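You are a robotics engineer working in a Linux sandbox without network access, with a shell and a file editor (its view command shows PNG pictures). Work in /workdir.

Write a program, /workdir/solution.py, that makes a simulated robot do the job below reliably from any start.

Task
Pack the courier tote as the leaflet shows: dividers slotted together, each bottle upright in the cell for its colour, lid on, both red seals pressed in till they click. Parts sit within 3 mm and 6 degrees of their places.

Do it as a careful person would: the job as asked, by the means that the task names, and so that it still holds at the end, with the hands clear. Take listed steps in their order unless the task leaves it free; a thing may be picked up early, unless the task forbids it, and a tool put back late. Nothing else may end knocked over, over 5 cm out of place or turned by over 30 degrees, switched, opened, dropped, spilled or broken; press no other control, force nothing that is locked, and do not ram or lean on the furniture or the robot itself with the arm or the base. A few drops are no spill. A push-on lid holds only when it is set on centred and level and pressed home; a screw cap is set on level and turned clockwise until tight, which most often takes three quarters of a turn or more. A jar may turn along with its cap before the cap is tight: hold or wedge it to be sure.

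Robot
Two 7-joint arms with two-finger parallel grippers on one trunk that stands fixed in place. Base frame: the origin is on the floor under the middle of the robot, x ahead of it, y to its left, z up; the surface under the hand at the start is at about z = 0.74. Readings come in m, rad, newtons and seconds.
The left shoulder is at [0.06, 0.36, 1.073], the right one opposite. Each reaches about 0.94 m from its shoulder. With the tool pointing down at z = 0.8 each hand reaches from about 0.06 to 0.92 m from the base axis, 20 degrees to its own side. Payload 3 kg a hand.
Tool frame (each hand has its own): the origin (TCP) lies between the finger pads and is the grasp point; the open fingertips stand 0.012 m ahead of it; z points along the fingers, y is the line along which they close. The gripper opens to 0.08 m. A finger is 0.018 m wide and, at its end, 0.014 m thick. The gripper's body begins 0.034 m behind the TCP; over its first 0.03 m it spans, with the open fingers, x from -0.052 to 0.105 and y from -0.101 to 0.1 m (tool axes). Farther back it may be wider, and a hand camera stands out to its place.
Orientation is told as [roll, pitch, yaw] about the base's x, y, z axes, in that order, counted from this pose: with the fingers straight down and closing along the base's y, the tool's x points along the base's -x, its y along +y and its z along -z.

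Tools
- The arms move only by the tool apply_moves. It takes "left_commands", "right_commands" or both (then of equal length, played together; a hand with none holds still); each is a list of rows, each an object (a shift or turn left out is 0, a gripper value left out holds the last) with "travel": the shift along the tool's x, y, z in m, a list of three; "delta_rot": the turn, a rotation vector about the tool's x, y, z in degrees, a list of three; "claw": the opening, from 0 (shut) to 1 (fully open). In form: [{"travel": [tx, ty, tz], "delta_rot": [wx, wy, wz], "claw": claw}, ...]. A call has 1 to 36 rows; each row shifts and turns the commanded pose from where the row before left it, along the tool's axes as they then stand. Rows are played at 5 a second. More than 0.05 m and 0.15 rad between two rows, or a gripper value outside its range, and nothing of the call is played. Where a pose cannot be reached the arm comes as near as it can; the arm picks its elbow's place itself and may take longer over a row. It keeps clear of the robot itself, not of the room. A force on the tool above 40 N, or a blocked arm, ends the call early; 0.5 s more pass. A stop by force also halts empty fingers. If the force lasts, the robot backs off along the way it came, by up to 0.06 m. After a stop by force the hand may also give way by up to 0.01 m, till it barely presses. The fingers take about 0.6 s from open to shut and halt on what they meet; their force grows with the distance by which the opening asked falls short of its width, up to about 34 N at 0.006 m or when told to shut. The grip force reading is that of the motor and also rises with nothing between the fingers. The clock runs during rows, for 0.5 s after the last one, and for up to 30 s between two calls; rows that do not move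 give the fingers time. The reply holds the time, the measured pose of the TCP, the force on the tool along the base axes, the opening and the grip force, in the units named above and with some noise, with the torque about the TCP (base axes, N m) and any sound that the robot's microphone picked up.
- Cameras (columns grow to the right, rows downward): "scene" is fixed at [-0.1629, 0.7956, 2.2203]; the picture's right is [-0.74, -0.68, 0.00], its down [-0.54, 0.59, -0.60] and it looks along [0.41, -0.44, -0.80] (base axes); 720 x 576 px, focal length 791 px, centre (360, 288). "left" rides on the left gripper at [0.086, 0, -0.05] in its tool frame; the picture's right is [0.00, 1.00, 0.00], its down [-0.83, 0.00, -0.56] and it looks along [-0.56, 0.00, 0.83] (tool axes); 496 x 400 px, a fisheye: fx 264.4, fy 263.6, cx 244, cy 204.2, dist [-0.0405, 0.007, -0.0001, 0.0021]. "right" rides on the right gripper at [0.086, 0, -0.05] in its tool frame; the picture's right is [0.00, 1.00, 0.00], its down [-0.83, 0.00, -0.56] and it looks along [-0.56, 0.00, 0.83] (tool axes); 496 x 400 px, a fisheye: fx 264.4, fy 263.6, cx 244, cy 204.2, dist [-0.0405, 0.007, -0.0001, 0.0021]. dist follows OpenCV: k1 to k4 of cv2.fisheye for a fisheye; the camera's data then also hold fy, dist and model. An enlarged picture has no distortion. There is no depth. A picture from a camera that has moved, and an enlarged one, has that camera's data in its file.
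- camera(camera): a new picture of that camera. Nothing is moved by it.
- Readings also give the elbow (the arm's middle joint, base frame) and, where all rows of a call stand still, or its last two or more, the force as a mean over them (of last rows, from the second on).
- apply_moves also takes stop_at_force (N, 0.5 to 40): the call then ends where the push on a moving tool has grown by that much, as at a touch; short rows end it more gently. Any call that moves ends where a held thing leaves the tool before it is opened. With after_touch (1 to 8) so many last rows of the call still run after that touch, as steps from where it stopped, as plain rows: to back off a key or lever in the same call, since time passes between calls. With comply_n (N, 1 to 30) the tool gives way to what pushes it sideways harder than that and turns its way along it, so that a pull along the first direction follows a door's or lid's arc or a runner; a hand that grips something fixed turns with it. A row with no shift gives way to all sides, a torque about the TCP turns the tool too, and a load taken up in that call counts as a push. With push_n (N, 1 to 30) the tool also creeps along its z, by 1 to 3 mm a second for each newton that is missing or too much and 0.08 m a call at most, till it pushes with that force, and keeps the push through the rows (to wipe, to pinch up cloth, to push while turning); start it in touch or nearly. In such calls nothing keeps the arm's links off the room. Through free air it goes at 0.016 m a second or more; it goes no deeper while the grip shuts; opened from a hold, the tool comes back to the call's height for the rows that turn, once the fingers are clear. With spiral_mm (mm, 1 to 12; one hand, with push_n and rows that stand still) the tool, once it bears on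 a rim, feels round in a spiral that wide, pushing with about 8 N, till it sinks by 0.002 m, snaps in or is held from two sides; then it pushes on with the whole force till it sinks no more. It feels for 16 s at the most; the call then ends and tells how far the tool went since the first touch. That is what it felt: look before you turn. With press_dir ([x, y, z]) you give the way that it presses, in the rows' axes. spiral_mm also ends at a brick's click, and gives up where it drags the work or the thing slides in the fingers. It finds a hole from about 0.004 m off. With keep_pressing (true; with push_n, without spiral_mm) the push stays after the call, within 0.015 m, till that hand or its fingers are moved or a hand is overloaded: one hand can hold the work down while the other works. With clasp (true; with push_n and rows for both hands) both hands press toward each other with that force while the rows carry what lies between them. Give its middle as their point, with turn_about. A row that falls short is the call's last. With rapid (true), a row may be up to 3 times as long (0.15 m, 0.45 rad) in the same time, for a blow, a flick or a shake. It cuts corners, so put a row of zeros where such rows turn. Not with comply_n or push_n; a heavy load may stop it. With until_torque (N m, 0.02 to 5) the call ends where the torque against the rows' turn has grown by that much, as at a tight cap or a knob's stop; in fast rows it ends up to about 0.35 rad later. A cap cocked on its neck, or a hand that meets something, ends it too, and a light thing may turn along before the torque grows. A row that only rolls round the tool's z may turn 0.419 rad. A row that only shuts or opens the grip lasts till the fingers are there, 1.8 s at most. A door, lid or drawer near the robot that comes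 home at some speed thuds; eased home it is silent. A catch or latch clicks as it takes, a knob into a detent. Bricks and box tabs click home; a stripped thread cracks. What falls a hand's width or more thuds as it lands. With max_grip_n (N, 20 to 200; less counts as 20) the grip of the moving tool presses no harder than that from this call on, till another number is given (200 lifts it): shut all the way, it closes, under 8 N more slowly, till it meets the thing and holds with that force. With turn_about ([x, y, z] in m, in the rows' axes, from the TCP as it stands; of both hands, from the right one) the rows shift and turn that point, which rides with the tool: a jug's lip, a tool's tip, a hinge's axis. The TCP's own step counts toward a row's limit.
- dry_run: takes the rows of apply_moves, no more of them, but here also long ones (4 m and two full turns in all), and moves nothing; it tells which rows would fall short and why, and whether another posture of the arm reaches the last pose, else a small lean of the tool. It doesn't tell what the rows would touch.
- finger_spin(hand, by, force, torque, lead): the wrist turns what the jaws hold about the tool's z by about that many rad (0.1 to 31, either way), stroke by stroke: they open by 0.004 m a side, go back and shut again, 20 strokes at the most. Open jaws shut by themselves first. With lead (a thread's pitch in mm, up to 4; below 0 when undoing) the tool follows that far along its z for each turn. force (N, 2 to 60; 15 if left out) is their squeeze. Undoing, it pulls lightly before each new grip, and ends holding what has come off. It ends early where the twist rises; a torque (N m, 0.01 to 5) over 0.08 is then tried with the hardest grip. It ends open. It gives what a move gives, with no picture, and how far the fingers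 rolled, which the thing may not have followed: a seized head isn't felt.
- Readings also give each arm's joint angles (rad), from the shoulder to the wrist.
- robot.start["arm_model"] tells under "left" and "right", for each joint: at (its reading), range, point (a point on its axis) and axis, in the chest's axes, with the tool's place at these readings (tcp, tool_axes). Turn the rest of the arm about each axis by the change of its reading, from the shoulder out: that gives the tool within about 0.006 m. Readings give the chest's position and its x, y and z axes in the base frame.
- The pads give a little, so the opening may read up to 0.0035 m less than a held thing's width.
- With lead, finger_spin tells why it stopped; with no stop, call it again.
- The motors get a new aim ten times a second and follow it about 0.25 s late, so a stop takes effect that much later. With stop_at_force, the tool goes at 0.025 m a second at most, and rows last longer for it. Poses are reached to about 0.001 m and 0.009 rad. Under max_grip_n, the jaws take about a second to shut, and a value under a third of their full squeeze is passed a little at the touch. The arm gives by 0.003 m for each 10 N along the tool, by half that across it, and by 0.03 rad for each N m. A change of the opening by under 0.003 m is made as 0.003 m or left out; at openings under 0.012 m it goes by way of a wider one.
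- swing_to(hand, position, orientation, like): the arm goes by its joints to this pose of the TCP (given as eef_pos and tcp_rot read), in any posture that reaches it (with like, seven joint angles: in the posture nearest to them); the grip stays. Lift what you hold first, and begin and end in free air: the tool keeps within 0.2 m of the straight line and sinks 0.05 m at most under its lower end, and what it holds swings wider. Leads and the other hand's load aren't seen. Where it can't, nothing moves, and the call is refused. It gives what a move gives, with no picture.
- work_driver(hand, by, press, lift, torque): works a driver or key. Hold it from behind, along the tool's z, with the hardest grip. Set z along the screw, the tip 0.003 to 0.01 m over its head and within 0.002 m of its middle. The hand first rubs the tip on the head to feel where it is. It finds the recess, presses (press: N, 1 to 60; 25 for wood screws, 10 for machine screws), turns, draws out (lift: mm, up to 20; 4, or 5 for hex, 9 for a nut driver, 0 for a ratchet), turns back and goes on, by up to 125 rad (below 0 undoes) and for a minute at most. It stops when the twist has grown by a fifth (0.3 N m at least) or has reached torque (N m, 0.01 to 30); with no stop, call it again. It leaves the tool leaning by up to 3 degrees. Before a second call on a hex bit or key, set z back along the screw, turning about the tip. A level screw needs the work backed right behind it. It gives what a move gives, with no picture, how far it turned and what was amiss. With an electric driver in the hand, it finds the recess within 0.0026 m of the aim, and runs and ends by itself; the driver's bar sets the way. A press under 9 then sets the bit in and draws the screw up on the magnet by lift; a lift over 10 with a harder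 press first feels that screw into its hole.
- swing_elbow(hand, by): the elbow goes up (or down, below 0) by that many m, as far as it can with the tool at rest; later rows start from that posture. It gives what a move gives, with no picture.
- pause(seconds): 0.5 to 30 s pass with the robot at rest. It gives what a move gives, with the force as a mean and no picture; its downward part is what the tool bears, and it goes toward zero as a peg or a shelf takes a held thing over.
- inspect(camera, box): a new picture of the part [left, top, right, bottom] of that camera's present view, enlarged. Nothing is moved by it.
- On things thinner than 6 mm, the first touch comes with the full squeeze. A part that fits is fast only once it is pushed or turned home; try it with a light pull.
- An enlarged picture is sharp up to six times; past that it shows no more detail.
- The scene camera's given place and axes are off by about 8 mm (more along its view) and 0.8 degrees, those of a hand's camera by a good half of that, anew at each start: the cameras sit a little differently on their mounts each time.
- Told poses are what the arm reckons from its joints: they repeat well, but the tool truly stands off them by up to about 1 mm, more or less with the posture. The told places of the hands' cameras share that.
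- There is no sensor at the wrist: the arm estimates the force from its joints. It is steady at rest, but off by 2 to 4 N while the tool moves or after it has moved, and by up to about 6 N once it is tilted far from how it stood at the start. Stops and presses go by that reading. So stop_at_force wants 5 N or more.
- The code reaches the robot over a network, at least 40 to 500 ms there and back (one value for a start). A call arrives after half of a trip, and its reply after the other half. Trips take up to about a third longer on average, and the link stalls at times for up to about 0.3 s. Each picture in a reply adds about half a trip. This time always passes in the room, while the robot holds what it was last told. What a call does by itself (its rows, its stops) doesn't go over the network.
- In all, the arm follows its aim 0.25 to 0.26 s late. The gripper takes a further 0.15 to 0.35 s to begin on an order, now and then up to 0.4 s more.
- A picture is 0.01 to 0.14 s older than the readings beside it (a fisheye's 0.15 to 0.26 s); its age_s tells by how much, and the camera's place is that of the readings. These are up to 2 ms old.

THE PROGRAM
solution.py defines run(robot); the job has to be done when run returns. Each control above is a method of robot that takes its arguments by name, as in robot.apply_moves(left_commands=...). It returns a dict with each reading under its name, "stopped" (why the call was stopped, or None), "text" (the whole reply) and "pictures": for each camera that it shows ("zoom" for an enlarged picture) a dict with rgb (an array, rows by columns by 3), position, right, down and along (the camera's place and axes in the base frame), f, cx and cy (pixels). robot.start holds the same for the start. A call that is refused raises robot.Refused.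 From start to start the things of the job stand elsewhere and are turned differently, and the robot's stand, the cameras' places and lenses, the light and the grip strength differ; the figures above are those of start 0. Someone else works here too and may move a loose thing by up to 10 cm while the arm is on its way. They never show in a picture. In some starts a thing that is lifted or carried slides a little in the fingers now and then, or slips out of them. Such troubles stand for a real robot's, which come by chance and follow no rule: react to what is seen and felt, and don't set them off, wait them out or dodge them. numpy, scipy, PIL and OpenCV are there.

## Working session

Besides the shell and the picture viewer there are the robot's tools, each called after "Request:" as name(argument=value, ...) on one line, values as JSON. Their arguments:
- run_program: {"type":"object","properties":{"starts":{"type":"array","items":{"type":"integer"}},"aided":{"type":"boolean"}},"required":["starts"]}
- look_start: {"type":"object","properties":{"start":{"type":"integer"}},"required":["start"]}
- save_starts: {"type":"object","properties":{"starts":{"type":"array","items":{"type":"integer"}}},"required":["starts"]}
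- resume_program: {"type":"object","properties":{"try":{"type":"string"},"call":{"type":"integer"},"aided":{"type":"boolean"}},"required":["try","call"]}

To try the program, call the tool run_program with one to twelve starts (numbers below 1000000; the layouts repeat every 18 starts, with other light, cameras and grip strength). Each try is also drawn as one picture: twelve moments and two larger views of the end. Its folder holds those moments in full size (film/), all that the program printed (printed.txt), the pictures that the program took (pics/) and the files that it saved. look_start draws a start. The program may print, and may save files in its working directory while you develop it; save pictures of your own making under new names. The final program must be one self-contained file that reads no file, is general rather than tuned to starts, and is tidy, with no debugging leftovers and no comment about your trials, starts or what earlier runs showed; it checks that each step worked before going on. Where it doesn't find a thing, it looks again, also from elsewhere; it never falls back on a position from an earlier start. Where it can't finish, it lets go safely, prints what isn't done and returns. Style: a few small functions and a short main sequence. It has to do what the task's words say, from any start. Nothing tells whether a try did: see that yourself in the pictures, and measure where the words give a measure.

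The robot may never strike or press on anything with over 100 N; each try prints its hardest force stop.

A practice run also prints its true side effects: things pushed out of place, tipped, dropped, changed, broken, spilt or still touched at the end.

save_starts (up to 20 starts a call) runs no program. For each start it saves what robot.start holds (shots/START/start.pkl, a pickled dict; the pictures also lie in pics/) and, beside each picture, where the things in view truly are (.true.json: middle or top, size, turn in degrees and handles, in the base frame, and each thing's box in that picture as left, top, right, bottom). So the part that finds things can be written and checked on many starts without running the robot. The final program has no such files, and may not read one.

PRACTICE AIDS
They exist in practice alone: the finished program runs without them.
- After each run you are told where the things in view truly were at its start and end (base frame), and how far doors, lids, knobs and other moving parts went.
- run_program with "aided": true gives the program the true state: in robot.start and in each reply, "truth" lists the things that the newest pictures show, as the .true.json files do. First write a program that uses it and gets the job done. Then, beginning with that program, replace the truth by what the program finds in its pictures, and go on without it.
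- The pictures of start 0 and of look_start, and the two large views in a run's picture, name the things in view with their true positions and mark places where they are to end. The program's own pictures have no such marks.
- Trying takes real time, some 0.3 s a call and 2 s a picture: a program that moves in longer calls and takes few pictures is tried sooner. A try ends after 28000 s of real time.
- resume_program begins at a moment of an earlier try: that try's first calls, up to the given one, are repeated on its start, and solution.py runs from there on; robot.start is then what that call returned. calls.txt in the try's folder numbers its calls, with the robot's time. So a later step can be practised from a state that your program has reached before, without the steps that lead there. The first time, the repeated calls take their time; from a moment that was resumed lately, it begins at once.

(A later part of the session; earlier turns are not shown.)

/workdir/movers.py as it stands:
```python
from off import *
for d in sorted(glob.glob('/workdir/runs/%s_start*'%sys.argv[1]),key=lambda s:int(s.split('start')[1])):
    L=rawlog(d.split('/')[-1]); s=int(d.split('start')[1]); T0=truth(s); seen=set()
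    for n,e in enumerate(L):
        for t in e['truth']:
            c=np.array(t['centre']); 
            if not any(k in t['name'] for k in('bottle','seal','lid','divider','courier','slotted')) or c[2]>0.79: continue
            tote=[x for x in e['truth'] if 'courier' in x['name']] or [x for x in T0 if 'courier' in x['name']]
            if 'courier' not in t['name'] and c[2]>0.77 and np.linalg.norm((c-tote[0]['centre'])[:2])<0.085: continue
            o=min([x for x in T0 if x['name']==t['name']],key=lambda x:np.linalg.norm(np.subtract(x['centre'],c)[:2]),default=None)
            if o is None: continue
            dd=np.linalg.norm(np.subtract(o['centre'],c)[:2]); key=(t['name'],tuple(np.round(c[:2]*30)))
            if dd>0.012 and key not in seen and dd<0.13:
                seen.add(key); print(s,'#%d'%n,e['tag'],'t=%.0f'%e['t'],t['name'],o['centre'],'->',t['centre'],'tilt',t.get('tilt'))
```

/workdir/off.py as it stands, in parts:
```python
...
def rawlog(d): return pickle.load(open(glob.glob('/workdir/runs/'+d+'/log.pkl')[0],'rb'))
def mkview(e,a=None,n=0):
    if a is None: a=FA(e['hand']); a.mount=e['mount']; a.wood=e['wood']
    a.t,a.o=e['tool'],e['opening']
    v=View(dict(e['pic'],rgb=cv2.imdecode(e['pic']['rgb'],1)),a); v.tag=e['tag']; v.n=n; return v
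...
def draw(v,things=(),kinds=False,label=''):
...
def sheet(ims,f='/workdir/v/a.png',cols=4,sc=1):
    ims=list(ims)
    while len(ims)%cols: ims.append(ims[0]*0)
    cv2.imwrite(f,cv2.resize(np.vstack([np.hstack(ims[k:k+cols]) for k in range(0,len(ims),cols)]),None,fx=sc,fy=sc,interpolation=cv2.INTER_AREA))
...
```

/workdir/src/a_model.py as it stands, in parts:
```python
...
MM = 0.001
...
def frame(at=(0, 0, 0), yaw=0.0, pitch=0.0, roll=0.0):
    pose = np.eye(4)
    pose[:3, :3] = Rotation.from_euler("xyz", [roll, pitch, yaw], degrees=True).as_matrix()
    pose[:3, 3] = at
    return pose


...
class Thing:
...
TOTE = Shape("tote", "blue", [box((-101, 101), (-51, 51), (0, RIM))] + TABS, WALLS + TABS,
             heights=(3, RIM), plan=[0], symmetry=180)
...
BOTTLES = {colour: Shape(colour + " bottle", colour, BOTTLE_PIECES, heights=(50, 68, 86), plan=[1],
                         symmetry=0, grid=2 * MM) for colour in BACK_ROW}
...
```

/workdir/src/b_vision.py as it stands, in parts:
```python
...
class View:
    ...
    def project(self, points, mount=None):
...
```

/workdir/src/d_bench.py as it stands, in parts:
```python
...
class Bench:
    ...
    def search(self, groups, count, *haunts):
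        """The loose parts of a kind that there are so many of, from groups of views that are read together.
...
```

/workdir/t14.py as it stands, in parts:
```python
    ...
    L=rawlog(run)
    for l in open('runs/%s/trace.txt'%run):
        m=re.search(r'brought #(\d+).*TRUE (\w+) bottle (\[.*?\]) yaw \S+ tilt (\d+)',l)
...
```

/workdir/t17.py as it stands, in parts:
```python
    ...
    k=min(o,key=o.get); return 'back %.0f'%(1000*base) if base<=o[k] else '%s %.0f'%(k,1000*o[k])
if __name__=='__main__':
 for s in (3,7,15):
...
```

Request:
run_program(starts=[19,25,28,29,30,35,34,20,21,23,24,26], aided=true)

```text
start 19: the program ran to its end; ended at 1111 s after 795 calls; force stops 0; side effects: none; picture: runs/011_start19/film.png
truly, at the start (base frame, m): courier tote middle [0.608, -0.04, 0.789], turned 103.0 degrees; long divider middle [0.583, 0.222, 0.775], turned -105.0 degrees; short divider middle [0.455, 0.257, 0.775], turned -105.0 degrees; short divider middle [0.498, 0.245, 0.775], turned -105.0 degrees; short divider middle [0.54, 0.234, 0.775], turned -105.0 degrees; green bottle middle [0.817, -0.34, 0.783], turned 121.0 degrees; green bottle middle [0.783, -0.242, 0.783], turned 61.0 degrees; orange bottle middle [0.518, -0.375, 0.783], turned -8.0 degrees; orange bottle middle [0.602, -0.232, 0.783], turned 149.0 degrees; purple bottle middle [0.417, -0.283, 0.783], turned 61.0 degrees; purple bottle middle [0.439, 0.022, 0.783], turned 94.0 degrees; pink bottle middle [0.697, -0.253, 0.783], turned -97.0 degrees; pink bottle middle [0.349, -0.083, 0.783], turned -97.0 degrees; tote lid middle [0.755, -0.03, 0.753], turned -90.0 degrees; red seal middle [0.714, 0.333, 0.748], turned 172.0 degrees; red seal middle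 [0.745, 0.159, 0.748], turned -84.0 degrees
truly, at the end (base frame, m): courier tote middle [0.61, -0.043, 0.789], turned 103.0 degrees; long divider middle [0.61, -0.043, 0.774], turned -77.0 degrees; short divider middle [0.598, 0.006, 0.774], turned -166.0 degrees; short divider middle [0.611, -0.043, 0.774], turned -166.0 degrees; short divider middle [0.622, -0.091, 0.774], turned -167.0 degrees; green bottle middle [0.568, 0.025, 0.787], turned -91.0 degrees; green bottle middle [0.652, -0.11, 0.787], turned -150.0 degrees; orange bottle middle [0.579, -0.024, 0.787], turned 6.0 degrees; orange bottle middle [0.64, -0.061, 0.787], turned 163.0 degrees; purple bottle middle [0.592, -0.072, 0.787], turned 75.0 degrees; purple bottle middle [0.629, -0.012, 0.787], turned 77.0 degrees; pink bottle middle [0.604, -0.121, 0.787], turned -38.0 degrees; pink bottle middle [0.617, 0.035, 0.787], turned -69.0 degrees; tote lid middle [0.755, -0.03, 0.753], turned -90.0 degrees; red seal middle [0.714, 0.333, 0.748], turned 172.0 degrees; red seal middle [0.745, 0.159, 0.748], turned -84.0 degrees
Starting this step over: the pink bottle is not where it was.
Starting this step over: the pink bottle is not where it was.
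Starting this step over: the pink bottle is not where it was.
Starting this step over: the pink bottle is not where it was.
Starting this step over: the pink bottle is not where it was.
Starting this step over: the pink bottle is not where it was.
Starting this step over: the pink bottle is not where it was.
Starting this step over: the pink bottle is not where it was.
Starting this step over: the pink bottle is not where it was.
Not done: pink bottle, lid, seal, seal
sim 1111 s, cpu 100 s, 795 calls, 280 views

start 25: the program ran to its end; ended at 974 s after 687 calls; force stops 0; side effects: none; picture: runs/011_start25/film.png
truly, at the start (base frame, m): courier tote middle [0.628, 0.001, 0.789], turned -86.0 degrees; long divider middle [0.675, 0.275, 0.775], turned -89.0 degrees; short divider middle [0.543, 0.272, 0.775], turned -89.0 degrees; short divider middle [0.587, 0.273, 0.775], turned -89.0 degrees; short divider middle [0.631, 0.274, 0.775], turned -89.0 degrees; green bottle middle [0.512, -0.15, 0.783], turned 91.0 degrees; green bottle middle [0.425, -0.113, 0.783], turned -95.0 degrees; orange bottle middle [0.678, -0.222, 0.783], turned -83.0 degrees; orange bottle middle [0.442, 0.018, 0.783], turned 90.0 degrees; purple bottle middle [0.603, -0.351, 0.783], turned 177.0 degrees; purple bottle middle [0.503, -0.433, 0.783], turned -103.0 degrees; pink bottle middle [0.453, -0.289, 0.783], turned -106.0 degrees; pink bottle middle [0.531, 0.018, 0.783], turned 3.0 degrees; tote lid middle [0.755, 0.02, 0.753], turned -90.0 degrees; red seal middle [0.757, 0.257, 0.748], turned 134.0 degrees; red seal middle [0.444, 0.158, 0.748], turned -140.0 degrees
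truly, at the end (base frame, m): courier tote middle [0.631, 0.002, 0.789], turned -86.0 degrees; tote lid middle [0.631, 0.002, 0.845], turned 94.0 degrees; red seal middle [0.639, -0.111, 0.839], turned -135.0 degrees; red seal middle [0.623, 0.115, 0.839], turned 100.0 degrees; green bush middle [0.55, -0.49, 0.746], turned -90.0 degrees; unwinder base middle [0.61, -0.65, 0.795], turned -90.0 degrees; guide spool middle [0.56, -0.81, 0.766], turned -90.0 degrees; scanner battery middle [0.65, 0.735, 0.746], turned -91.0 degrees; grey platter middle [0.66, -0.46, 0.754], turned -90.0 degrees; narrow label roll middle [0.67, -0.83, 0.76], turned -90.0 degrees; red brake ring middle [0.73, -0.7, 0.745], turned -90.0 degrees; orange flange middle [0.75, -0.575, 0.753], turned -90.0 degrees
Starting this step over: the pink bottle is not where it was.
Starting this step over: the pink bottle is not where it was.
Starting this step over: the part slipped out of the fingers.
The tote is packed and sealed.
sim 974 s, cpu 68 s, 687 calls, 177 views

start 28: the program ran to its end; ended at 1108 s after 597 calls; force stops 0; side effects: none; picture: runs/011_start28/film.png
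truly, at the start (base frame, m): courier tote middle [0.52, 0.056, 0.789], turned 156.0 degrees; long divider middle [0.771, 0.339, 0.775], turned -86.0 degrees; short divider middle [0.64, 0.331, 0.775], turned -86.0 degrees; short divider middle [0.683, 0.334, 0.775], turned -86.0 degrees; short divider middle [0.727, 0.336, 0.775], turned -86.0 degrees; green bottle middle [0.619, -0.346, 0.783], turned 127.0 degrees; green bottle middle [0.503, -0.319, 0.783], turned -117.0 degrees; orange bottle middle [0.71, -0.257, 0.783], turned 35.0 degrees; orange bottle middle [0.451, -0.084, 0.783], turned 27.0 degrees; purple bottle middle [0.518, -0.104, 0.783], turned 98.0 degrees; purple bottle middle [0.782, -0.139, 0.783], turned 75.0 degrees; pink bottle middle [0.553, -0.192, 0.783], turned -178.0 degrees; pink bottle middle [0.808, -0.207, 0.783], turned 71.0 degrees; tote lid middle [0.775, 0.057, 0.753], turned 98.0 degrees; red seal middle [0.576, 0.442, 0.748], turned -3.0 degrees; red seal middle [0.555, 0.194, 0.748], turned -61.0 degrees
truly, at the end (base frame, m): courier tote middle [0.529, 0.056, 0.789], turned 157.0 degrees; tote lid middle [0.53, 0.056, 0.845], turned 157.0 degrees; red seal middle [0.425, 0.101, 0.839], turned 55.0 degrees; red seal middle [0.633, 0.012, 0.839], turned 76.0 degrees; scanner battery middle [0.51, 0.75, 0.746], turned -87.0 degrees; scanner battery middle [0.598, 0.75, 0.746], turned -90.0 degrees; guide spool middle [0.61, -0.76, 0.766], turned -90.0 degrees; unwinder base middle [0.66, -0.6, 0.795], turned -90.0 degrees; green bush middle [0.6, -0.44, 0.746], turned -90.0 degrees
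Starting this step over: the seal is not where it was.
The tote is packed and sealed.
sim 1108 s, cpu 41 s, 597 calls, 133 views

start 29: the program ran to its end; ended at 1400 s after 983 calls; force stops 0; side effects: none; picture: runs/011_start29/film.png
truly, at the start (base frame, m): courier tote middle [0.424, -0.002, 0.789], turned -30.0 degrees; long divider middle [0.672, 0.25, 0.775], turned -90.0 degrees; short divider middle [0.54, 0.25, 0.775], turned -90.0 degrees; short divider middle [0.584, 0.25, 0.775], turned -90.0 degrees; short divider middle [0.628, 0.25, 0.775], turned -90.0 degrees; green bottle middle [0.568, -0.193, 0.783], turned 48.0 degrees; green bottle middle [0.61, -0.416, 0.783], turned -7.0 degrees; orange bottle middle [0.629, 0.002, 0.783], turned 92.0 degrees; orange bottle middle [0.775, -0.359, 0.783], turned 165.0 degrees; purple bottle middle [0.761, -0.2, 0.783], turned -129.0 degrees; purple bottle middle [0.673, -0.278, 0.783], turned 63.0 degrees; pink bottle middle [0.401, -0.178, 0.783], turned -98.0 degrees; pink bottle middle [0.489, -0.329, 0.783], turned -44.0 degrees; tote lid middle [0.755, -0.03, 0.753], turned -90.0 degrees; red seal middle [0.704, 0.373, 0.748], turned -109.0 degrees; red seal middle [0.449, 0.196, 0.748], turned 91.0 degrees
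truly, at the end (base frame, m): courier tote middle [0.424, -0.004, 0.789], turned -30.0 degrees; tote lid middle [0.424, -0.005, 0.845], turned -30.0 degrees; red seal middle [0.522, -0.061, 0.839], turned -153.0 degrees; red seal middle [0.326, 0.052, 0.839], turned -124.0 degrees; green bush middle [0.55, -0.54, 0.746], turned -90.0 degrees; unwinder base middle [0.61, -0.7, 0.795], turned -90.0 degrees; grey platter middle [0.66, -0.51, 0.754], turned -90.0 degrees; guide spool middle [0.56, -0.86, 0.766], turned -90.0 degrees
Starting this step over: the pink bottle is not where it was.
Starting this step over: the pink bottle is not where it was.
Starting this step over: the tote is not where it was.
Starting this step over: the green bottle is not where it was.
Starting this step over: the green bottle is not where it was.
Starting this step over: the hand met something on its way to the green bottle.
Starting this step over: the green bottle is not where it was.
Starting this step over: the part slipped out of the fingers.
Starting this step over: the fingers missed the lid.
The tote is packed and sealed.
sim 1400 s, cpu 127 s, 983 calls, 293 views

start 30: the program ran to its end; ended at 1669 s after 1031 calls; force stops 0; side effects: none; picture: runs/011_start30/film.png
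truly, at the start (base frame, m): courier tote middle [0.678, 0.151, 0.789], turned -93.0 degrees; long divider middle [0.76, 0.413, 0.775], turned -98.0 degrees; short divider middle [0.629, 0.431, 0.775], turned -98.0 degrees; short divider middle [0.673, 0.425, 0.775], turned -98.0 degrees; short divider middle [0.716, 0.419, 0.775], turned -98.0 degrees; green bottle middle [0.574, -0.303, 0.783], turned -168.0 degrees; green bottle middle [0.769, -0.139, 0.783], turned 84.0 degrees; orange bottle middle [0.435, -0.115, 0.783], turned -79.0 degrees; orange bottle middle [0.542, 0.213, 0.783], turned 117.0 degrees; purple bottle middle [0.57, -0.16, 0.783], turned -135.0 degrees; purple bottle middle [0.849, -0.178, 0.783], turned 54.0 degrees; pink bottle middle [0.624, -0.082, 0.783], turned 120.0 degrees; pink bottle middle [0.543, 0.065, 0.783], turned 78.0 degrees; tote lid middle [0.817, 0.114, 0.753], turned -91.0 degrees; red seal middle [0.462, 0.254, 0.748], turned -113.0 degrees; red seal middle [0.495, 0.325, 0.748], turned -174.0 degrees
truly, at the end (base frame, m): courier tote middle [0.678, 0.151, 0.789], turned -93.0 degrees; tote lid middle [0.678, 0.151, 0.845], turned 87.0 degrees; red seal middle [0.684, 0.264, 0.839], turned 82.0 degrees; red seal middle [0.497, 0.318, 0.748], turned -87.0 degrees; guide spool middle [0.61, -0.71, 0.766], turned -90.0 degrees; scanner battery middle [0.51, 0.8, 0.746], turned -87.0 degrees; unwinder base middle [0.66, -0.55, 0.795], turned -90.0 degrees; scanner battery middle [0.598, 0.8, 0.746], turned -90.0 degrees; green bush middle [0.6, -0.39, 0.746], turned -90.0 degrees; narrow label roll middle [0.72, -0.73, 0.76], turned -90.0 degrees
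Starting this step over: the right camera can't get close enough.
Starting this step over: the part slipped out of the fingers.
Starting this step over: the pink bottle is not where it was.
Starting this step over: no hand can bring the pink bottle to its place.
Starting this step over: the part is not to be seen.
Starting this step over: the fingers missed the seal.
Starting this step over: the fingers missed the seal.
Starting this step over: the fingers missed the seal.
Starting this step over: the fingers missed the seal.
Starting this step over: the fingers missed the seal.
Starting this step over: the fingers missed the seal.
Not done: seal
sim 1669 s, cpu 132 s, 1031 calls, 343 views

start 35: the program ran to its end; ended at 1235 s after 728 calls; force stops 0; side effects: none; picture: runs/011_start35/film.png
truly, at the start (base frame, m): courier tote middle [0.577, -0.025, 0.789], turned 177.0 degrees; long divider middle [0.744, 0.337, 0.775], turned -89.0 degrees; short divider middle [0.612, 0.335, 0.775], turned -89.0 degrees; short divider middle [0.656, 0.336, 0.775], turned -89.0 degrees; short divider middle [0.7, 0.336, 0.775], turned -89.0 degrees; green bottle middle [0.767, -0.221, 0.783], turned -57.0 degrees; green bottle middle [0.863, -0.273, 0.783], turned -18.0 degrees; orange bottle middle [0.621, -0.313, 0.783], turned 165.0 degrees; orange bottle middle [0.698, 0.196, 0.783], turned 7.0 degrees; purple bottle middle [0.837, -0.138, 0.783], turned 155.0 degrees; purple bottle middle [0.685, 0.097, 0.783], turned 78.0 degrees; pink bottle middle [0.611, -0.156, 0.783], turned 33.0 degrees; pink bottle middle [0.709, -0.31, 0.783], turned 10.0 degrees; tote lid middle [0.849, 0.029, 0.753], turned -87.0 degrees; red seal middle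 [0.537, 0.184, 0.748], turned 87.0 degrees; red seal middle [0.814, 0.37, 0.748], turned -45.0 degrees
truly, at the end (base frame, m): courier tote middle [0.578, -0.026, 0.789], turned 177.0 degrees; tote lid middle [0.578, -0.026, 0.845], turned -3.0 degrees; red seal middle [0.691, -0.032, 0.839], turned -140.0 degrees; red seal middle [0.465, -0.02, 0.839], turned 63.0 degrees; scanner battery middle [0.56, 0.7, 0.746], turned -87.0 degrees; green bush middle [0.65, -0.49, 0.746], turned -90.0 degrees; scanner battery middle [0.648, 0.7, 0.746], turned -90.0 degrees; unwinder base middle [0.71, -0.65, 0.795], turned -90.0 degrees; guide spool middle [0.66, -0.81, 0.766], turned -90.0 degrees
Starting this step over: the part slipped out of the fingers.
Starting this step over: the part slipped out of the fingers.
Starting this step over: the part slipped out of the fingers.
The tote is packed and sealed.
sim 1235 s, cpu 75 s, 728 calls, 172 views

start 34: the program ran to its end; ended at 956 s after 570 calls; force stops 0; side effects: none; picture: runs/011_start34/film.png
truly, at the start (base frame, m): courier tote middle [0.611, 0.151, 0.789], turned -97.0 degrees; long divider middle [0.713, 0.423, 0.775], turned -79.0 degrees; short divider middle [0.584, 0.398, 0.775], turned -79.0 degrees; short divider middle [0.627, 0.406, 0.775], turned -79.0 degrees; short divider middle [0.67, 0.415, 0.775], turned -79.0 degrees; green bottle middle [0.659, -0.067, 0.783], turned 100.0 degrees; green bottle middle [0.649, -0.141, 0.783], turned -47.0 degrees; orange bottle middle [0.794, -0.142, 0.783], turned 96.0 degrees; orange bottle middle [0.432, 0.172, 0.783], turned -93.0 degrees; purple bottle middle [0.491, 0.139, 0.783], turned 170.0 degrees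; purple bottle middle [0.522, -0.116, 0.783], turned -53.0 degrees; pink bottle middle [0.485, 0.047, 0.783], turned -124.0 degrees; pink bottle middle [0.542, -0.2, 0.783], turned -162.0 degrees; tote lid middle [0.755, 0.12, 0.753], turned -90.0 degrees; red seal middle [0.755, 0.381, 0.748], turned -5.0 degrees; red seal middle [0.828, 0.159, 0.748], turned 97.0 degrees
truly, at the end (base frame, m): courier tote middle [0.608, 0.149, 0.789], turned -97.0 degrees; tote lid middle [0.608, 0.149, 0.845], turned 83.0 degrees; red seal middle [0.594, 0.037, 0.839], turned 149.0 degrees; red seal middle [0.622, 0.261, 0.839], turned -150.0 degrees; guide spool middle [0.56, -0.71, 0.766], turned -90.0 degrees; scanner battery middle [0.46, 0.8, 0.746], turned -87.0 degrees; unwinder base middle [0.61, -0.55, 0.795], turned -90.0 degrees; scanner battery middle [0.548, 0.8, 0.746], turned -90.0 degrees; green bush middle [0.55, -0.39, 0.746], turned -90.0 degrees; narrow label roll middle [0.67, -0.73, 0.76], turned -90.0 degrees; slotted block middle [0.652, 0.391, 0.753], turned -79.0 degrees; red brake ring middle [0.73, -0.6, 0.745], turned -90.0 degrees; scanner battery middle [0.65, 0.835, 0.746], turned -91.0 degrees
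The tote is packed and sealed.
sim 956 s, cpu 32 s, 570 calls, 117 views

start 20: the program ran to its end; ended at 1596 s after 869 calls; force stops 0; side effects: none; picture: runs/011_start20/film.png
truly, at the start (base frame, m): courier tote middle [0.686, 0.077, 0.789], turned 89.0 degrees; long divider middle [0.749, 0.402, 0.775], turned -105.0 degrees; short divider middle [0.622, 0.437, 0.775], turned -105.0 degrees; short divider middle [0.665, 0.426, 0.775], turned -105.0 degrees; short divider middle [0.707, 0.414, 0.775], turned -105.0 degrees; green bottle middle [0.521, 0.029, 0.783], turned -79.0 degrees; green bottle middle [0.649, -0.159, 0.783], turned -69.0 degrees; orange bottle middle [0.548, 0.113, 0.783], turned -112.0 degrees; orange bottle middle [0.662, 0.258, 0.783], turned -56.0 degrees; purple bottle middle [0.83, -0.122, 0.783], turned 3.0 degrees; purple bottle middle [0.813, -0.207, 0.783], turned 17.0 degrees; pink bottle middle [0.471, -0.111, 0.783], turned -18.0 degrees; pink bottle middle [0.562, -0.041, 0.783], turned -151.0 degrees; tote lid middle [0.853, 0.102, 0.753], turned -74.0 degrees; red seal middle [0.87, 0.481, 0.748], turned 29.0 degrees; red seal middle [0.886, 0.323, 0.748], turned 88.0 degrees
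truly, at the end (base frame, m): courier tote middle [0.694, 0.076, 0.789], turned 90.0 degrees; tote lid middle [0.695, 0.076, 0.845], turned 90.0 degrees; red seal middle [0.695, -0.037, 0.839], turned 140.0 degrees; red seal middle [0.693, 0.189, 0.839], turned 106.0 degrees; scanner battery middle [0.56, 0.8, 0.746], turned -87.0 degrees; guide spool middle [0.66, -0.71, 0.766], turned -90.0 degrees; scanner battery middle [0.648, 0.8, 0.746], turned -90.0 degrees; unwinder base middle [0.71, -0.55, 0.795], turned -90.0 degrees; slotted block middle [0.682, 0.4, 0.753], turned -105.0 degrees; green bush middle [0.65, -0.39, 0.746], turned -90.0 degrees
Starting this step over: the pink bottle is not where it was.
Starting this step over: the pink bottle is not where it was.
Starting this step over: the part slipped out of the fingers.
Starting this step over: the part slipped out of the fingers.
Starting this step over: the seal did not go in.
The tote is packed and sealed.
sim 1596 s, cpu 89 s, 869 calls, 231 views

start 21: the program ran to its end; ended at 1052 s after 675 calls; force stops 0; side effects: none; picture: runs/011_start21/film.png
truly, at the start (base frame, m): courier tote middle [0.694, 0.049, 0.789], turned -85.0 degrees; long divider middle [0.843, 0.35, 0.775], turned -61.0 degrees; short divider middle [0.727, 0.287, 0.775], turned -61.0 degrees; short divider middle [0.766, 0.308, 0.775], turned -61.0 degrees; short divider middle [0.804, 0.329, 0.775], turned -61.0 degrees; green bottle middle [0.574, -0.317, 0.783], turned -1.0 degrees; green bottle middle [0.791, -0.333, 0.783], turned -24.0 degrees; orange bottle middle [0.722, -0.239, 0.783], turned 141.0 degrees; orange bottle middle [0.482, -0.041, 0.783], turned -158.0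 degrees; purple bottle middle [0.721, -0.141, 0.783], turned 87.0 degrees; purple bottle middle [0.661, -0.309, 0.783], turned -51.0 degrees; pink bottle middle [0.564, -0.391, 0.783], turned 126.0 degrees; pink bottle middle [0.588, -0.092, 0.783], turned 61.0 degrees; tote lid middle [0.857, 0.034, 0.753], turned -90.0 degrees; red seal middle [0.553, 0.177, 0.748], turned 131.0 degrees; red seal middle [0.539, 0.087, 0.748], turned 75.0 degrees
truly, at the end (base frame, m): courier tote middle [0.698, 0.047, 0.789], turned -85.0 degrees; tote lid middle [0.698, 0.047, 0.845], turned -85.0 degrees; red seal middle [0.689, 0.16, 0.839], turned -159.0 degrees; red seal middle [0.708, -0.065, 0.839], turned 168.0 degrees; scanner battery middle [0.56, 0.7, 0.746], turned -87.0 degrees; green bush middle [0.65, -0.49, 0.746], turned -90.0 degrees; scanner battery middle [0.648, 0.7, 0.746], turned -90.0 degrees; unwinder base middle [0.71, -0.65, 0.795], turned -90.0 degrees; guide spool middle [0.66, -0.81, 0.766], turned -90.0 degrees
Starting this step over: the pink bottle is not where it was.
Starting this step over: the pink bottle is not where it was.
Starting this step over: the pink bottle is not where it was.
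The tote is packed and sealed.
sim 1052 s, cpu 66 s, 675 calls, 168 views

start 23: the program ran to its end; ended at 1310 s after 712 calls; force stops 0; side effects: none; picture: runs/011_start23/film.png
truly, at the start (base frame, m): courier tote middle [0.575, 0.177, 0.789], turned -12.0 degrees; long divider middle [0.806, 0.413, 0.775], turned -90.0 degrees; short divider middle [0.674, 0.414, 0.775], turned -90.0 degrees; short divider middle [0.718, 0.414, 0.775], turned -90.0 degrees; short divider middle [0.762, 0.413, 0.775], turned -90.0 degrees; green bottle middle [0.661, -0.094, 0.783], turned 116.0 degrees; green bottle middle [0.433, -0.201, 0.783], turned -169.0 degrees; orange bottle middle [0.608, -0.023, 0.783], turned 132.0 degrees; orange bottle middle [0.641, -0.187, 0.783], turned -169.0 degrees; purple bottle middle [0.835, -0.224, 0.783], turned 123.0 degrees; purple bottle middle [0.582, -0.234, 0.783], turned 93.0 degrees; pink bottle middle [0.454, -0.017, 0.783], turned -151.0 degrees; pink bottle middle [0.756, -0.14, 0.783], turned -62.0 degrees; tote lid middle [0.783, 0.078, 0.753], turned -93.0 degrees; red seal middle [0.517, 0.331, 0.748], turned 24.0 degrees; red seal middle [0.517, 0.474, 0.748], turned 65.0 degrees
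truly, at the end (base frame, m): courier tote middle [0.576, 0.178, 0.789], turned -11.0 degrees; tote lid middle [0.576, 0.179, 0.845], turned -11.0 degrees; red seal middle [0.687, 0.156, 0.839], turned 69.0 degrees; red seal middle [0.465, 0.201, 0.839], turned 172.0 degrees; guide spool middle [0.61, -0.71, 0.766], turned -90.0 degrees; unwinder base middle [0.66, -0.55, 0.795], turned -90.0 degrees; green bush middle [0.6, -0.39, 0.746], turned -90.0 degrees; narrow label roll middle [0.72, -0.73, 0.76], turned -90.0 degrees
Starting this step over: the part slipped out of the fingers.
Starting this step over: the right camera can't get close enough.
Starting this step over: the pink bottle is not where it was.
The tote is packed and sealed.
sim 1310 s, cpu 55 s, 712 calls, 184 views

start 24: the program ran to its end; ended at 1266 s after 834 calls; force stops 0; side effects: none; picture: runs/011_start24/film.png
truly, at the start (base frame, m): courier tote middle [0.571, 0.037, 0.789], turned -89.0 degrees; long divider middle [0.741, 0.295, 0.775], turned -90.0 degrees; short divider middle [0.609, 0.295, 0.775], turned -90.0 degrees; short divider middle [0.653, 0.295, 0.775], turned -90.0 degrees; short divider middle [0.697, 0.295, 0.775], turned -90.0 degrees; green bottle middle [0.676, -0.178, 0.783], turned 113.0 degrees; green bottle middle [0.801, -0.319, 0.783], turned 128.0 degrees; orange bottle middle [0.678, -0.268, 0.783], turned -176.0 degrees; orange bottle middle [0.69, 0.04, 0.783], turned 91.0 degrees; purple bottle middle [0.45, -0.257, 0.783], turned 5.0 degrees; purple bottle middle [0.802, -0.184, 0.783], turned -74.0 degrees; pink bottle middle [0.599, -0.362, 0.783], turned -10.0 degrees; pink bottle middle [0.689, 0.11,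 0.783], turned 177.0 degrees; tote lid middle [0.805, 0.02, 0.753], turned -90.0 degrees; red seal middle [0.479, 0.232, 0.748], turned -56.0 degrees; red seal middle [0.548, 0.303, 0.748], turned -128.0 degrees
truly, at the end (base frame, m): courier tote middle [0.572, 0.036, 0.789], turned -89.0 degrees; tote lid middle [0.572, 0.036, 0.845], turned -88.0 degrees; red seal middle [0.569, 0.149, 0.839], turned -137.0 degrees; red seal middle [0.574, -0.077, 0.839], turned 123.0 degrees; scanner battery middle [0.598, 0.7, 0.746], turned -90.0 degrees; green bush middle [0.6, -0.49, 0.746], turned -90.0 degrees; unwinder base middle [0.66, -0.65, 0.795], turned -90.0 degrees; guide spool middle [0.61, -0.81, 0.766], turned -90.0 degrees; scanner battery middle [0.7, 0.735, 0.746], turned -91.0 degrees; grey platter middle [0.71, -0.46, 0.754], turned -90.0 degrees
Starting this step over: the pink bottle is not where it was.
Starting this step over: the pink bottle is not where it was.
Starting this step over: the seal is not where it was.
Starting this step over: the left arm did not get to its place.
Starting this step over: the left arm did not get to its place.
The tote is packed and sealed.
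sim 1266 s, cpu 84 s, 834 calls, 230 views

start 26: the program ran to its end; ended at 943 s after 662 calls; force stops 0; side effects: none; picture: runs/011_start26/film.png
truly, at the start (base frame, m): courier tote middle [0.509, -0.095, 0.789], turned -17.0 degrees; long divider middle [0.697, 0.299, 0.775], turned -95.0 degrees; short divider middle [0.566, 0.31, 0.775], turned -95.0 degrees; short divider middle [0.609, 0.306, 0.775], turned -95.0 degrees; short divider middle [0.653, 0.302, 0.775], turned -95.0 degrees; green bottle middle [0.627, -0.332, 0.783], turned -142.0 degrees; green bottle middle [0.666, -0.253, 0.783], turned 164.0 degrees; orange bottle middle [0.506, -0.399, 0.783], turned 86.0 degrees; orange bottle middle [0.502, -0.266, 0.783], turned 160.0 degrees; purple bottle middle [0.851, -0.276, 0.783], turned -24.0 degrees; purple bottle middle [0.741, -0.322, 0.783], turned -155.0 degrees; pink bottle middle [0.611, -0.418, 0.783], turned 142.0 degrees; pink bottle middle [0.663, 0.046, 0.783], turned 22.0 degrees; tote lid middle [0.801, -0.039, 0.753], turned -74.0 degrees; red seal middle [0.559, 0.14, 0.748], turned -119.0 degrees; red seal middle [0.652, 0.124, 0.748], turned 6.0 degrees
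truly, at the end (base frame, m): courier tote middle [0.508, -0.096, 0.789], turned -17.0 degrees; tote lid middle [0.508, -0.097, 0.845], turned -17.0 degrees; red seal middle [0.616, -0.129, 0.839], turned 52.0 degrees; red seal middle [0.4, -0.064, 0.839], turned -110.0 degrees; green bush middle [0.6, -0.49, 0.746], turned -90.0 degrees; unwinder base middle [0.66, -0.65, 0.795], turned -90.0 degrees; guide spool middle [0.61, -0.81, 0.766], turned -90.0 degrees; scanner battery middle [0.7, 0.735, 0.746], turned -91.0 degrees; grey platter middle [0.71, -0.46, 0.754], turned -90.0 degrees
Starting this step over: the seal is not where it was.
Starting this step over: the seal is not in its hole.
The tote is packed and sealed.
sim 943 s, cpu 49 s, 662 calls, 155 views
```

```bash
cd /workdir && cat > notes.py <<'E'
import sys,re,glob
# python3 notes.py RUN before [pattern-to-skip]
B=int(sys.argv[2]); skip=sys.argv[3] if len(sys.argv)>3 else 'xxxx'
for d in sorted(glob.glob('/workdir/runs/%s_start*'%sys.argv[1]),key=lambda s:int(s.split('start')[1])):
    L=[l.rstrip() for l in open(d+'/trace.txt')]; step=''; last=None
    for k,l in enumerate(L):
        if '=====' in l: step=l[13:]
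        if 'NOTE' in l and not re.search(skip,l) and (step[8:],l[7:])!=last:
            last=(step[8:],l[7:]); print('##',d.split('start')[1],step,l[7:])
            for m in L[max(k-B,0):k]:
                if '=====' not in m and ' stock ' not in m: print('    ',re.sub(r'; the commanded.*|stopped: stopped| foot.*','',m)[:200])
E
python3 notes.py 011 2 'pink bottle is not where'; python3 movers.py 011; grep -h "off_centre" runs/011_*/trace.txt | awk '{$1="";$2="";print}' | tr -d '[]' | awk '{printf "%.1f ", sqrt($1*$1+$2*$2)}'
```

```text
## 20 call 348 pack_bottle ('green', -75.0, -25.0) NOTE the part slipped out of the fingers
      667.0 gripped #99 [524.1, 33.1, 829.1] y-134.9 p-0.1 r-0.1 w 20.7 expect [520.5, 29.6, 803.5] top 827.0 TRUE green bottle [521.0, 29.0, 784.0] yaw -79.0 tilt 0 z [0.74, 0.827]
      671.1   call 363 apply_moves  in row 4 (left hand): the held thing left the tool
## 20 call 464 pack_bottle ('orange', 25.0, 25.0) NOTE the part slipped out of the fingers
      868.9 gripped #133 [548.4, 113.1, 829.0] y-119.6 p0.0 r0.0 w 20.9 expect [548.4, 113.0, 803.5] top 827.0 TRUE orange bottle [548.0, 113.0, 783.0] yaw -112.0 tilt 0 z [0.74, 0.827]
      874.5   call 480 apply_moves  in row 3 (left hand): the held thing left the tool
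## 20 call 729 press_seal (-113,) NOTE the seal did not go in
     chest position: [0.0, 0.0002, 1.0729]
     chest axes: [[1.0, 0.0, 0.0002], [0.0, 1.0, -0.0001], [-0.0002, 0.0001, 1.0]]
## 23 call 375 pack_bottle ('purple', -25.0, 25.0) NOTE the part slipped out of the fingers
      731.6 gripped #82 [833.3, -225.0, 828.2] y14.9 p-9.9 r0.2 w 20.7 expect [834.4, -224.6, 803.5] top 827.0 TRUE purple bottle [835.0, -224.0, 784.0] yaw 123.0 tilt 0 z [0.74, 0.827]
      734.5   call 389 apply_moves  in row 5 (right hand): the held thing left the tool
## 23 call 459 pack_bottle ('pink', -75.0, 25.0) NOTE the right camera can't get close enough
      889.3 brought #111 [640.8, 142.3, 948.3] y122.7 p-0.3 r0.1 w 20.7 expect [643.5, 138.0, 922.1] top 945.6 TRUE pink bottle [642.0, 139.0, 902.0] yaw 46.0 tilt 0 z [0.859, 0.946]
      903.5 lowered off [-0.3, -0.2, -0.3] [0.06, 0.12, -0.0] F [-0.7, -0.8, 4.5]
## 24 call 591 press_seal (-113,) NOTE the seal is not where it was
      977.4 measure #149 seal [557.6, -227.2, 748.0] yaw 134.96 moved [1.6, 0.8, 0.0] -0.04 seen 0.98 TRUE red seal [551.0, -220.0, 748.0] yaw 43.0 tilt 91 z [0.738, 0.758]
      982.7 measure #150 seal [557.6, -227.2, 748.0] yaw 134.96 moved [-0.0, -0.0, 0.0] -0.00 seen 0.49 TRUE red seal [607.0, -328.0, 748.0] yaw -61.0 tilt 91 z [0.738, 0.758]
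## 24 call 671 press_seal (-113,) NOTE the left arm did not get to its place
     1076.9 plan left seal score 3.64 [458.6, -229.4, 756.4] y-135.0 p42.0 r0.0 -> [566.6, -74.6, 859.0] y-13.3 p-48.0 r0.0
     1086.1 measure #177 lid [571.5, 36.2, 832.0] yaw 91.70 moved [0.0, -0.2, 0.0] -0.02 seen 0.97 TRUE tote lid [572.0, 36.0, 845.0] yaw -88.0 tilt 0 z [0.832, 0.859]
## 25 call 290 pack_bottle ('purple', 25.0, -25.0) NOTE the part slipped out of the fingers
      424.8 gripped #91 [503.5, -432.6, 828.8] y-0.4 p0.0 r0.0 w 20.8 expect [503.6, -432.6, 803.5] top 827.0 TRUE purple bottle [503.0, -433.0, 784.0] yaw -103.0 tilt 0 z [0.74, 0.827]
      426.2   call 305 apply_moves  in row 5 (right hand): the held thing left the tool
## 26 call 443 press_seal (113,) NOTE the seal is not where it was
      656.5 measure #94 seal [661.8, 125.3, 748.0] yaw -174.05 moved [-0.9, 1.2, 0.0] 0.64 seen 0.89 TRUE red seal [652.0, 124.0, 748.0] yaw 6.0 tilt 91 z [0.74, 0.756]
      661.3 measure #95 seal [661.8, 125.3, 748.0] yaw -174.05 moved [-0.0, 0.0, 0.0] 0.00 seen 0.45 TRUE red seal [717.0, 95.0, 748.0] yaw -162.0 tilt 91 z [0.737, 0.759]
## 26 call 496 press_seal (113,) NOTE the seal is not in its hole
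      783.9 lowered off [0.3, 0.0, -0.3] [0.0, -0.07, -0.4] F [-0.3, 1.5, 0.3]
      790.1 measure #123 lid [507.1, -97.5, 832.0] yaw 163.40 moved [-0.1, 0.2, 0.0] 0.09 seen 0.80 TRUE tote lid [507.0, -97.0, 845.0] yaw -16.0 tilt 0 z [0.832, 0.859]
## 28 call 447 press_seal (113,) NOTE the seal is not where it was
      836.9 measure #95 seal [586.3, 441.1, 748.0] yaw 177.25 moved [0.3, 0.1, 0.0] 0.49 seen 0.98 TRUE red seal [576.0, 442.0, 748.0] yaw -3.0 tilt 91 z [0.74, 0.756]
      843.4 measure #96 seal [586.3, 441.1, 748.0] yaw 177.25 moved [0.0, -0.0, 0.0] 0.00 seen 0.49 TRUE red seal [661.0, 471.0, 748.0] yaw 149.0 tilt 91 z [0.738, 0.758]
## 29 call 376 pack_bottle ('green', 75.0, 25.0) NOTE the tote is not where it was
      588.8 lowered off [0.2, -0.0, 0.2] [-0.04, -0.17, -0.17] F [-0.4, -0.4, 1.1]
      597.6 measure #105 tote [423.3, -4.0, 740.0] yaw 149.85 moved [-0.5, -0.2, 0.0] -0.09 seen 0.49 TRUE courier tote [423.0, -4.0, 789.0] yaw -30.0 tilt 0 z [0.74, 0.838]
## 29 call 441 pack_bottle ('green', 75.0, 25.0) NOTE the green bottle is not where it was
      651.7 measure #123 tote [422.5, -4.7, 740.0] yaw 149.99 moved [-0.3, -0.2, 0.0] 0.01 seen 0.99 TRUE courier tote [423.0, -4.0, 789.0] yaw -30.0 tilt 0 z [0.74, 0.838]
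      651.7 measure #123 green bottle [350.8, 10.1, 744.0] yaw 0.12 moved [5.7, -1.4, 0.0] 0.00 seen 0.41 TRUE green bottle [346.0, 12.0, 787.0] yaw 7.0 tilt 0 z [0.744, 0.831]
## 29 call 525 pack_bottle ('green', 75.0, 25.0) NOTE the hand met something on its way to the green bottle
      767.6 measure #162 tote [422.4, -4.9, 740.0] yaw 150.05 moved [-0.6, -0.4, 0.0] 0.05 seen 0.78 TRUE courier tote [423.0, -4.0, 789.0] yaw -30.0 tilt 0 z [0.74, 0.838]
      773.5   call 538 apply_moves  in row 6 (left hand): the force on the tool changed by as much as was asked
## 29 call 577 pack_bottle ('green', 75.0, 25.0) NOTE the green bottle is not where it was
      831.5 measure #181 tote [422.3, -4.4, 740.0] yaw 149.99 moved [-1.0, -0.1, 0.0] 0.08 seen 0.99 TRUE courier tote [423.0, -4.0, 789.0] yaw -30.0 tilt 0 z [0.74, 0.838]
      831.5 measure #181 green bottle [350.3, 10.5, 744.0] yaw 0.08 moved [3.6, -1.5, 0.0] 0.00 seen 0.47 TRUE green bottle [346.0, 12.0, 787.0] yaw 7.0 tilt 0 z [0.744, 0.831]
## 29 call 712 close_lid () NOTE the part slipped out of the fingers
     1032.7 gripped #221 [756.6, -29.8, 762.6] y89.9 p0.0 r0.2 w 13.7 expect [756.5, -29.3, 756.9] top 767.0 TRUE tote lid [756.0, -30.0, 754.0] yaw -90.0 tilt 0 z [0.74, 0.767]
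     1035.8   call 730 apply_moves  in row 4 (right hand): the held thing left the tool
## 29 call 771 close_lid () NOTE the fingers missed the lid
     1093.3 measure #243 lid [768.0, -30.9, 740.0] yaw 90.77 moved [1.6, 0.3, 0.0] -0.46 seen 0.99 TRUE tote lid [766.0, -30.0, 753.0] yaw -89.0 tilt 0 z [0.74, 0.767]
     1098.1 measure #244 lid [767.9, -31.0, 740.0] yaw 90.79 moved [-0.1, -0.1, 0.0] 0.01 seen 0.96 TRUE tote lid [766.0, -30.0, 753.0] yaw -89.0 tilt 0 z [0.74, 0.767]
## 30 call 350 pack_bottle ('purple', -25.0, 25.0) NOTE the right camera can't get close enough
      648.3 brought #78 [647.9, 126.7, 947.7] y-2.8 p-17.6 r-0.2 w 20.6 expect [650.3, 126.5, 921.8] top 945.3 TRUE purple bottle [651.0, 126.0, 902.0] yaw 37.0 tilt 1 z [0.858, 0.946]
      661.0 lowered off [0.1, 0.7, -0.4] [-0.03, -0.06, 0.23] F [1.3, -1.4, 4.6]
## 30 call 425 pack_bottle ('pink', -75.0, 25.0) NOTE the part slipped out of the fingers
      751.4 gripped #103 [627.6, -78.8, 828.6] y-135.0 p0.1 r-0.1 w 20.6 expect [624.0, -82.3, 803.5] top 827.0 TRUE pink bottle [624.0, -82.0, 784.0] yaw 120.0 tilt 0 z [0.74, 0.827]
      753.4   call 439 apply_moves  in row 5 (left hand): the held thing left the tool
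## 30 call 548 pack_bottle ('pink', -75.0, 25.0) NOTE no hand can bring the pink bottle to its place
## 30 call 590 pack_bottle ('pink', -75.0, 25.0) NOTE the part is not to be seen
## 30 call 706 press_seal (-113,) NOTE the fingers missed the seal
     1207.8 measure #210 seal [485.9, 323.7, 748.0] yaw 5.75 moved [1.0, -0.8, 0.0] -0.51 seen 0.89 TRUE red seal [495.0, 325.0, 748.0] yaw -174.0 tilt 91 z [0.74, 0.756]
     1213.4 measure #211 seal [485.7, 323.6, 748.0] yaw 5.66 moved [-0.2, -0.1, 0.0] -0.09 seen 0.85 TRUE red seal [495.0, 325.0, 748.0] yaw -174.0 tilt 91 z [0.74, 0.756]
## 30 call 1008 press_seal (-113,) NOTE the fingers missed the seal
     1646.5 measure #339 seal [487.5, 317.1, 748.0] yaw 4.51 moved [0.8, -1.2, 0.0] -0.73 seen 0.94 TRUE red seal [497.0, 318.0, 748.0] yaw -87.0 tilt 91 z [0.737, 0.759]
     1651.8 measure #340 seal [487.9, 317.2, 748.0] yaw 4.54 moved [0.3, 0.0, 0.0] 0.03 seen 0.92 TRUE red seal [497.0, 318.0, 748.0] yaw -87.0 tilt 91 z [0.737, 0.759]
## 35 call 169 pack_bottle ('pink', 75.0, -25.0) NOTE the part slipped out of the fingers
      319.4 gripped #39 [606.5, -158.9, 828.9] y-150.3 p0.0 r0.1 w 20.6 expect [610.9, -156.5, 803.5] top 827.0 TRUE pink bottle [611.0, -156.0, 784.0] yaw 33.0 tilt 0 z [0.74, 0.827]
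      323.0   call 184 apply_moves  in row 4 (left hand): the held thing left the tool
## 35 call 283 pack_bottle ('orange', -25.0, -25.0) NOTE the part slipped out of the fingers
      509.4 gripped #70 [697.6, 195.1, 828.9] y-0.1 p0.3 r0.2 w 20.6 expect [697.3, 195.2, 803.5] top 827.0 TRUE orange bottle [698.0, 195.0, 784.0] yaw 7.0 tilt 0 z [0.74, 0.827]
      512.9   call 298 apply_moves  in row 4 (left hand): the held thing left the tool
## 35 call 398 pack_bottle ('green', 75.0, 25.0) NOTE the part slipped out of the fingers
      692.0 gripped #102 [857.0, -271.9, 827.3] y165.0 p9.6 r-0.1 w 20.6 expect [862.8, -273.4, 803.5] top 827.0 TRUE green bottle [863.0, -273.0, 784.0] yaw -18.0 tilt 0 z [0.74, 0.827]
      695.7   call 413 apply_moves  in row 3 (right hand): the held thing left the tool
20 #134 pack_bottle('orange', 25.0, 25.0) t=876 orange bottle [0.548, 0.113, 0.783] -> [0.495, 0.144, 0.759] tilt 90
26 #95 press_seal(113,) t=661 red seal [0.652, 0.124, 0.748] -> [0.717, 0.095, 0.748] tilt 91
26 #149 press_seal(-113,) t=892 red seal [0.652, 0.124, 0.748] -> [0.654, 0.069, 0.748] tilt 91
28 #96 press_seal(113,) t=843 red seal [0.576, 0.441, 0.748] -> [0.661, 0.471, 0.748] tilt 91
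1.5 1.5 0.9 0.7 0.9 2.1 0.1 0.8 0.4 0.8 0.7 1.1 1.6 0.4 0.9 0.7 1.9 0.6 1.1 1.0 0.9 1.6 0.7 0.9 0.8 0.0 1.6 0.2 1.1 1.2 2.1 1.4 0.9 1.2 0.8 6.5 6.1 3.8 4.0 1.1 1.1 1.3 0.7 0.6 0.7 0.9 0.8 0.9 0.8 0.8 0.9 0.4 1.2 1.3 1.8 1.2 1.5 1.2 0.8 0.5 0.9 1.0 1.1 0.1 0.1 1.6 1.6 1.1 0.7 1.5 1.1 0.8 0.5 5.3 1.5 1.5 0.5 1.4 0.4 0.3 0.3 0.0 5.4 0.2 0.0 1.1 0.7 0.4 0.6 0.3 0.8 1.4 1.3 0.6 1.1 1.2 0.1 0.1 1.0 0.7 0.2 0.7 0.7 1.9 0.7 1.3 0.6 0.5 0.9 0.7 1.6 0.9 0.9 0.6 
```

```bash
cd /workdir && cat > t19.py <<'E'
from off import *
import re,ast
def cases(run):
    for d in sorted(glob.glob('/workdir/runs/%s_start*'%run),key=lambda s:int(s.split('start')[1])):
        L=[l for l in open(d+'/trace.txt')]
        for a,b in zip(L,L[1:]):
            m=re.search(r'measure #(\d+) tote (\[.*?\]) yaw (\S+)',a); k=re.search(r'measure #(\d+) (\w+) bottle (\[.*?\]).*moved (\[.*?\]).*seen (\S+) TRUE \w+ bottle (\[.*?\])',b)
            if m and k and m[1]==k[1]: yield d.split('/')[-1],int(m[1]),Thing(TOTE,frame(np.array(ast.literal_eval(m[2]))*MM,float(m[3]))),k[2],np.array(ast.literal_eval(k[3]))*MM,float(k[5]),np.array(ast.literal_eval(k[6]))*MM
if __name__=='__main__':
    C=list(cases('011')); ims=[]; seen=set()
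    for c in('pink','purple','orange','green'): print(c,np.percentile([x[5] for x in C if x[3]==c],[0,10,50,90]))
    for run,n,tote,c,at,s,tr in C:
        if (s<0.62 and (run,c) not in seen):
            seen.add((run,c)); v=mkview(rawlog(run)[n],n=n); th=Thing(BOTTLES[c],frame(at)); x,y=np.int32(v.project(th.middle))
            for k in(0,1):
                im=cv2.copyMakeBorder(draw(v,[th] if k else [],kinds=k),90,90,90,90,0)[y:y+180,x:x+180]; im=cv2.resize(im,(248,248)); cv2.putText(im,'%s %d %.2f'%(run[9:],n,s),(3,14),0,.5,(255,255,255)); ims.append(im)
    sheet(ims[:18],cols=6)
E
python3 t19.py
```

```text
pink [0.23  0.295 0.475 0.72 ]
purple [0.49  0.666 0.84  0.91 ]
orange [0.55  0.653 0.72  0.97 ]
green [0.41  0.5   0.715 0.827]
```

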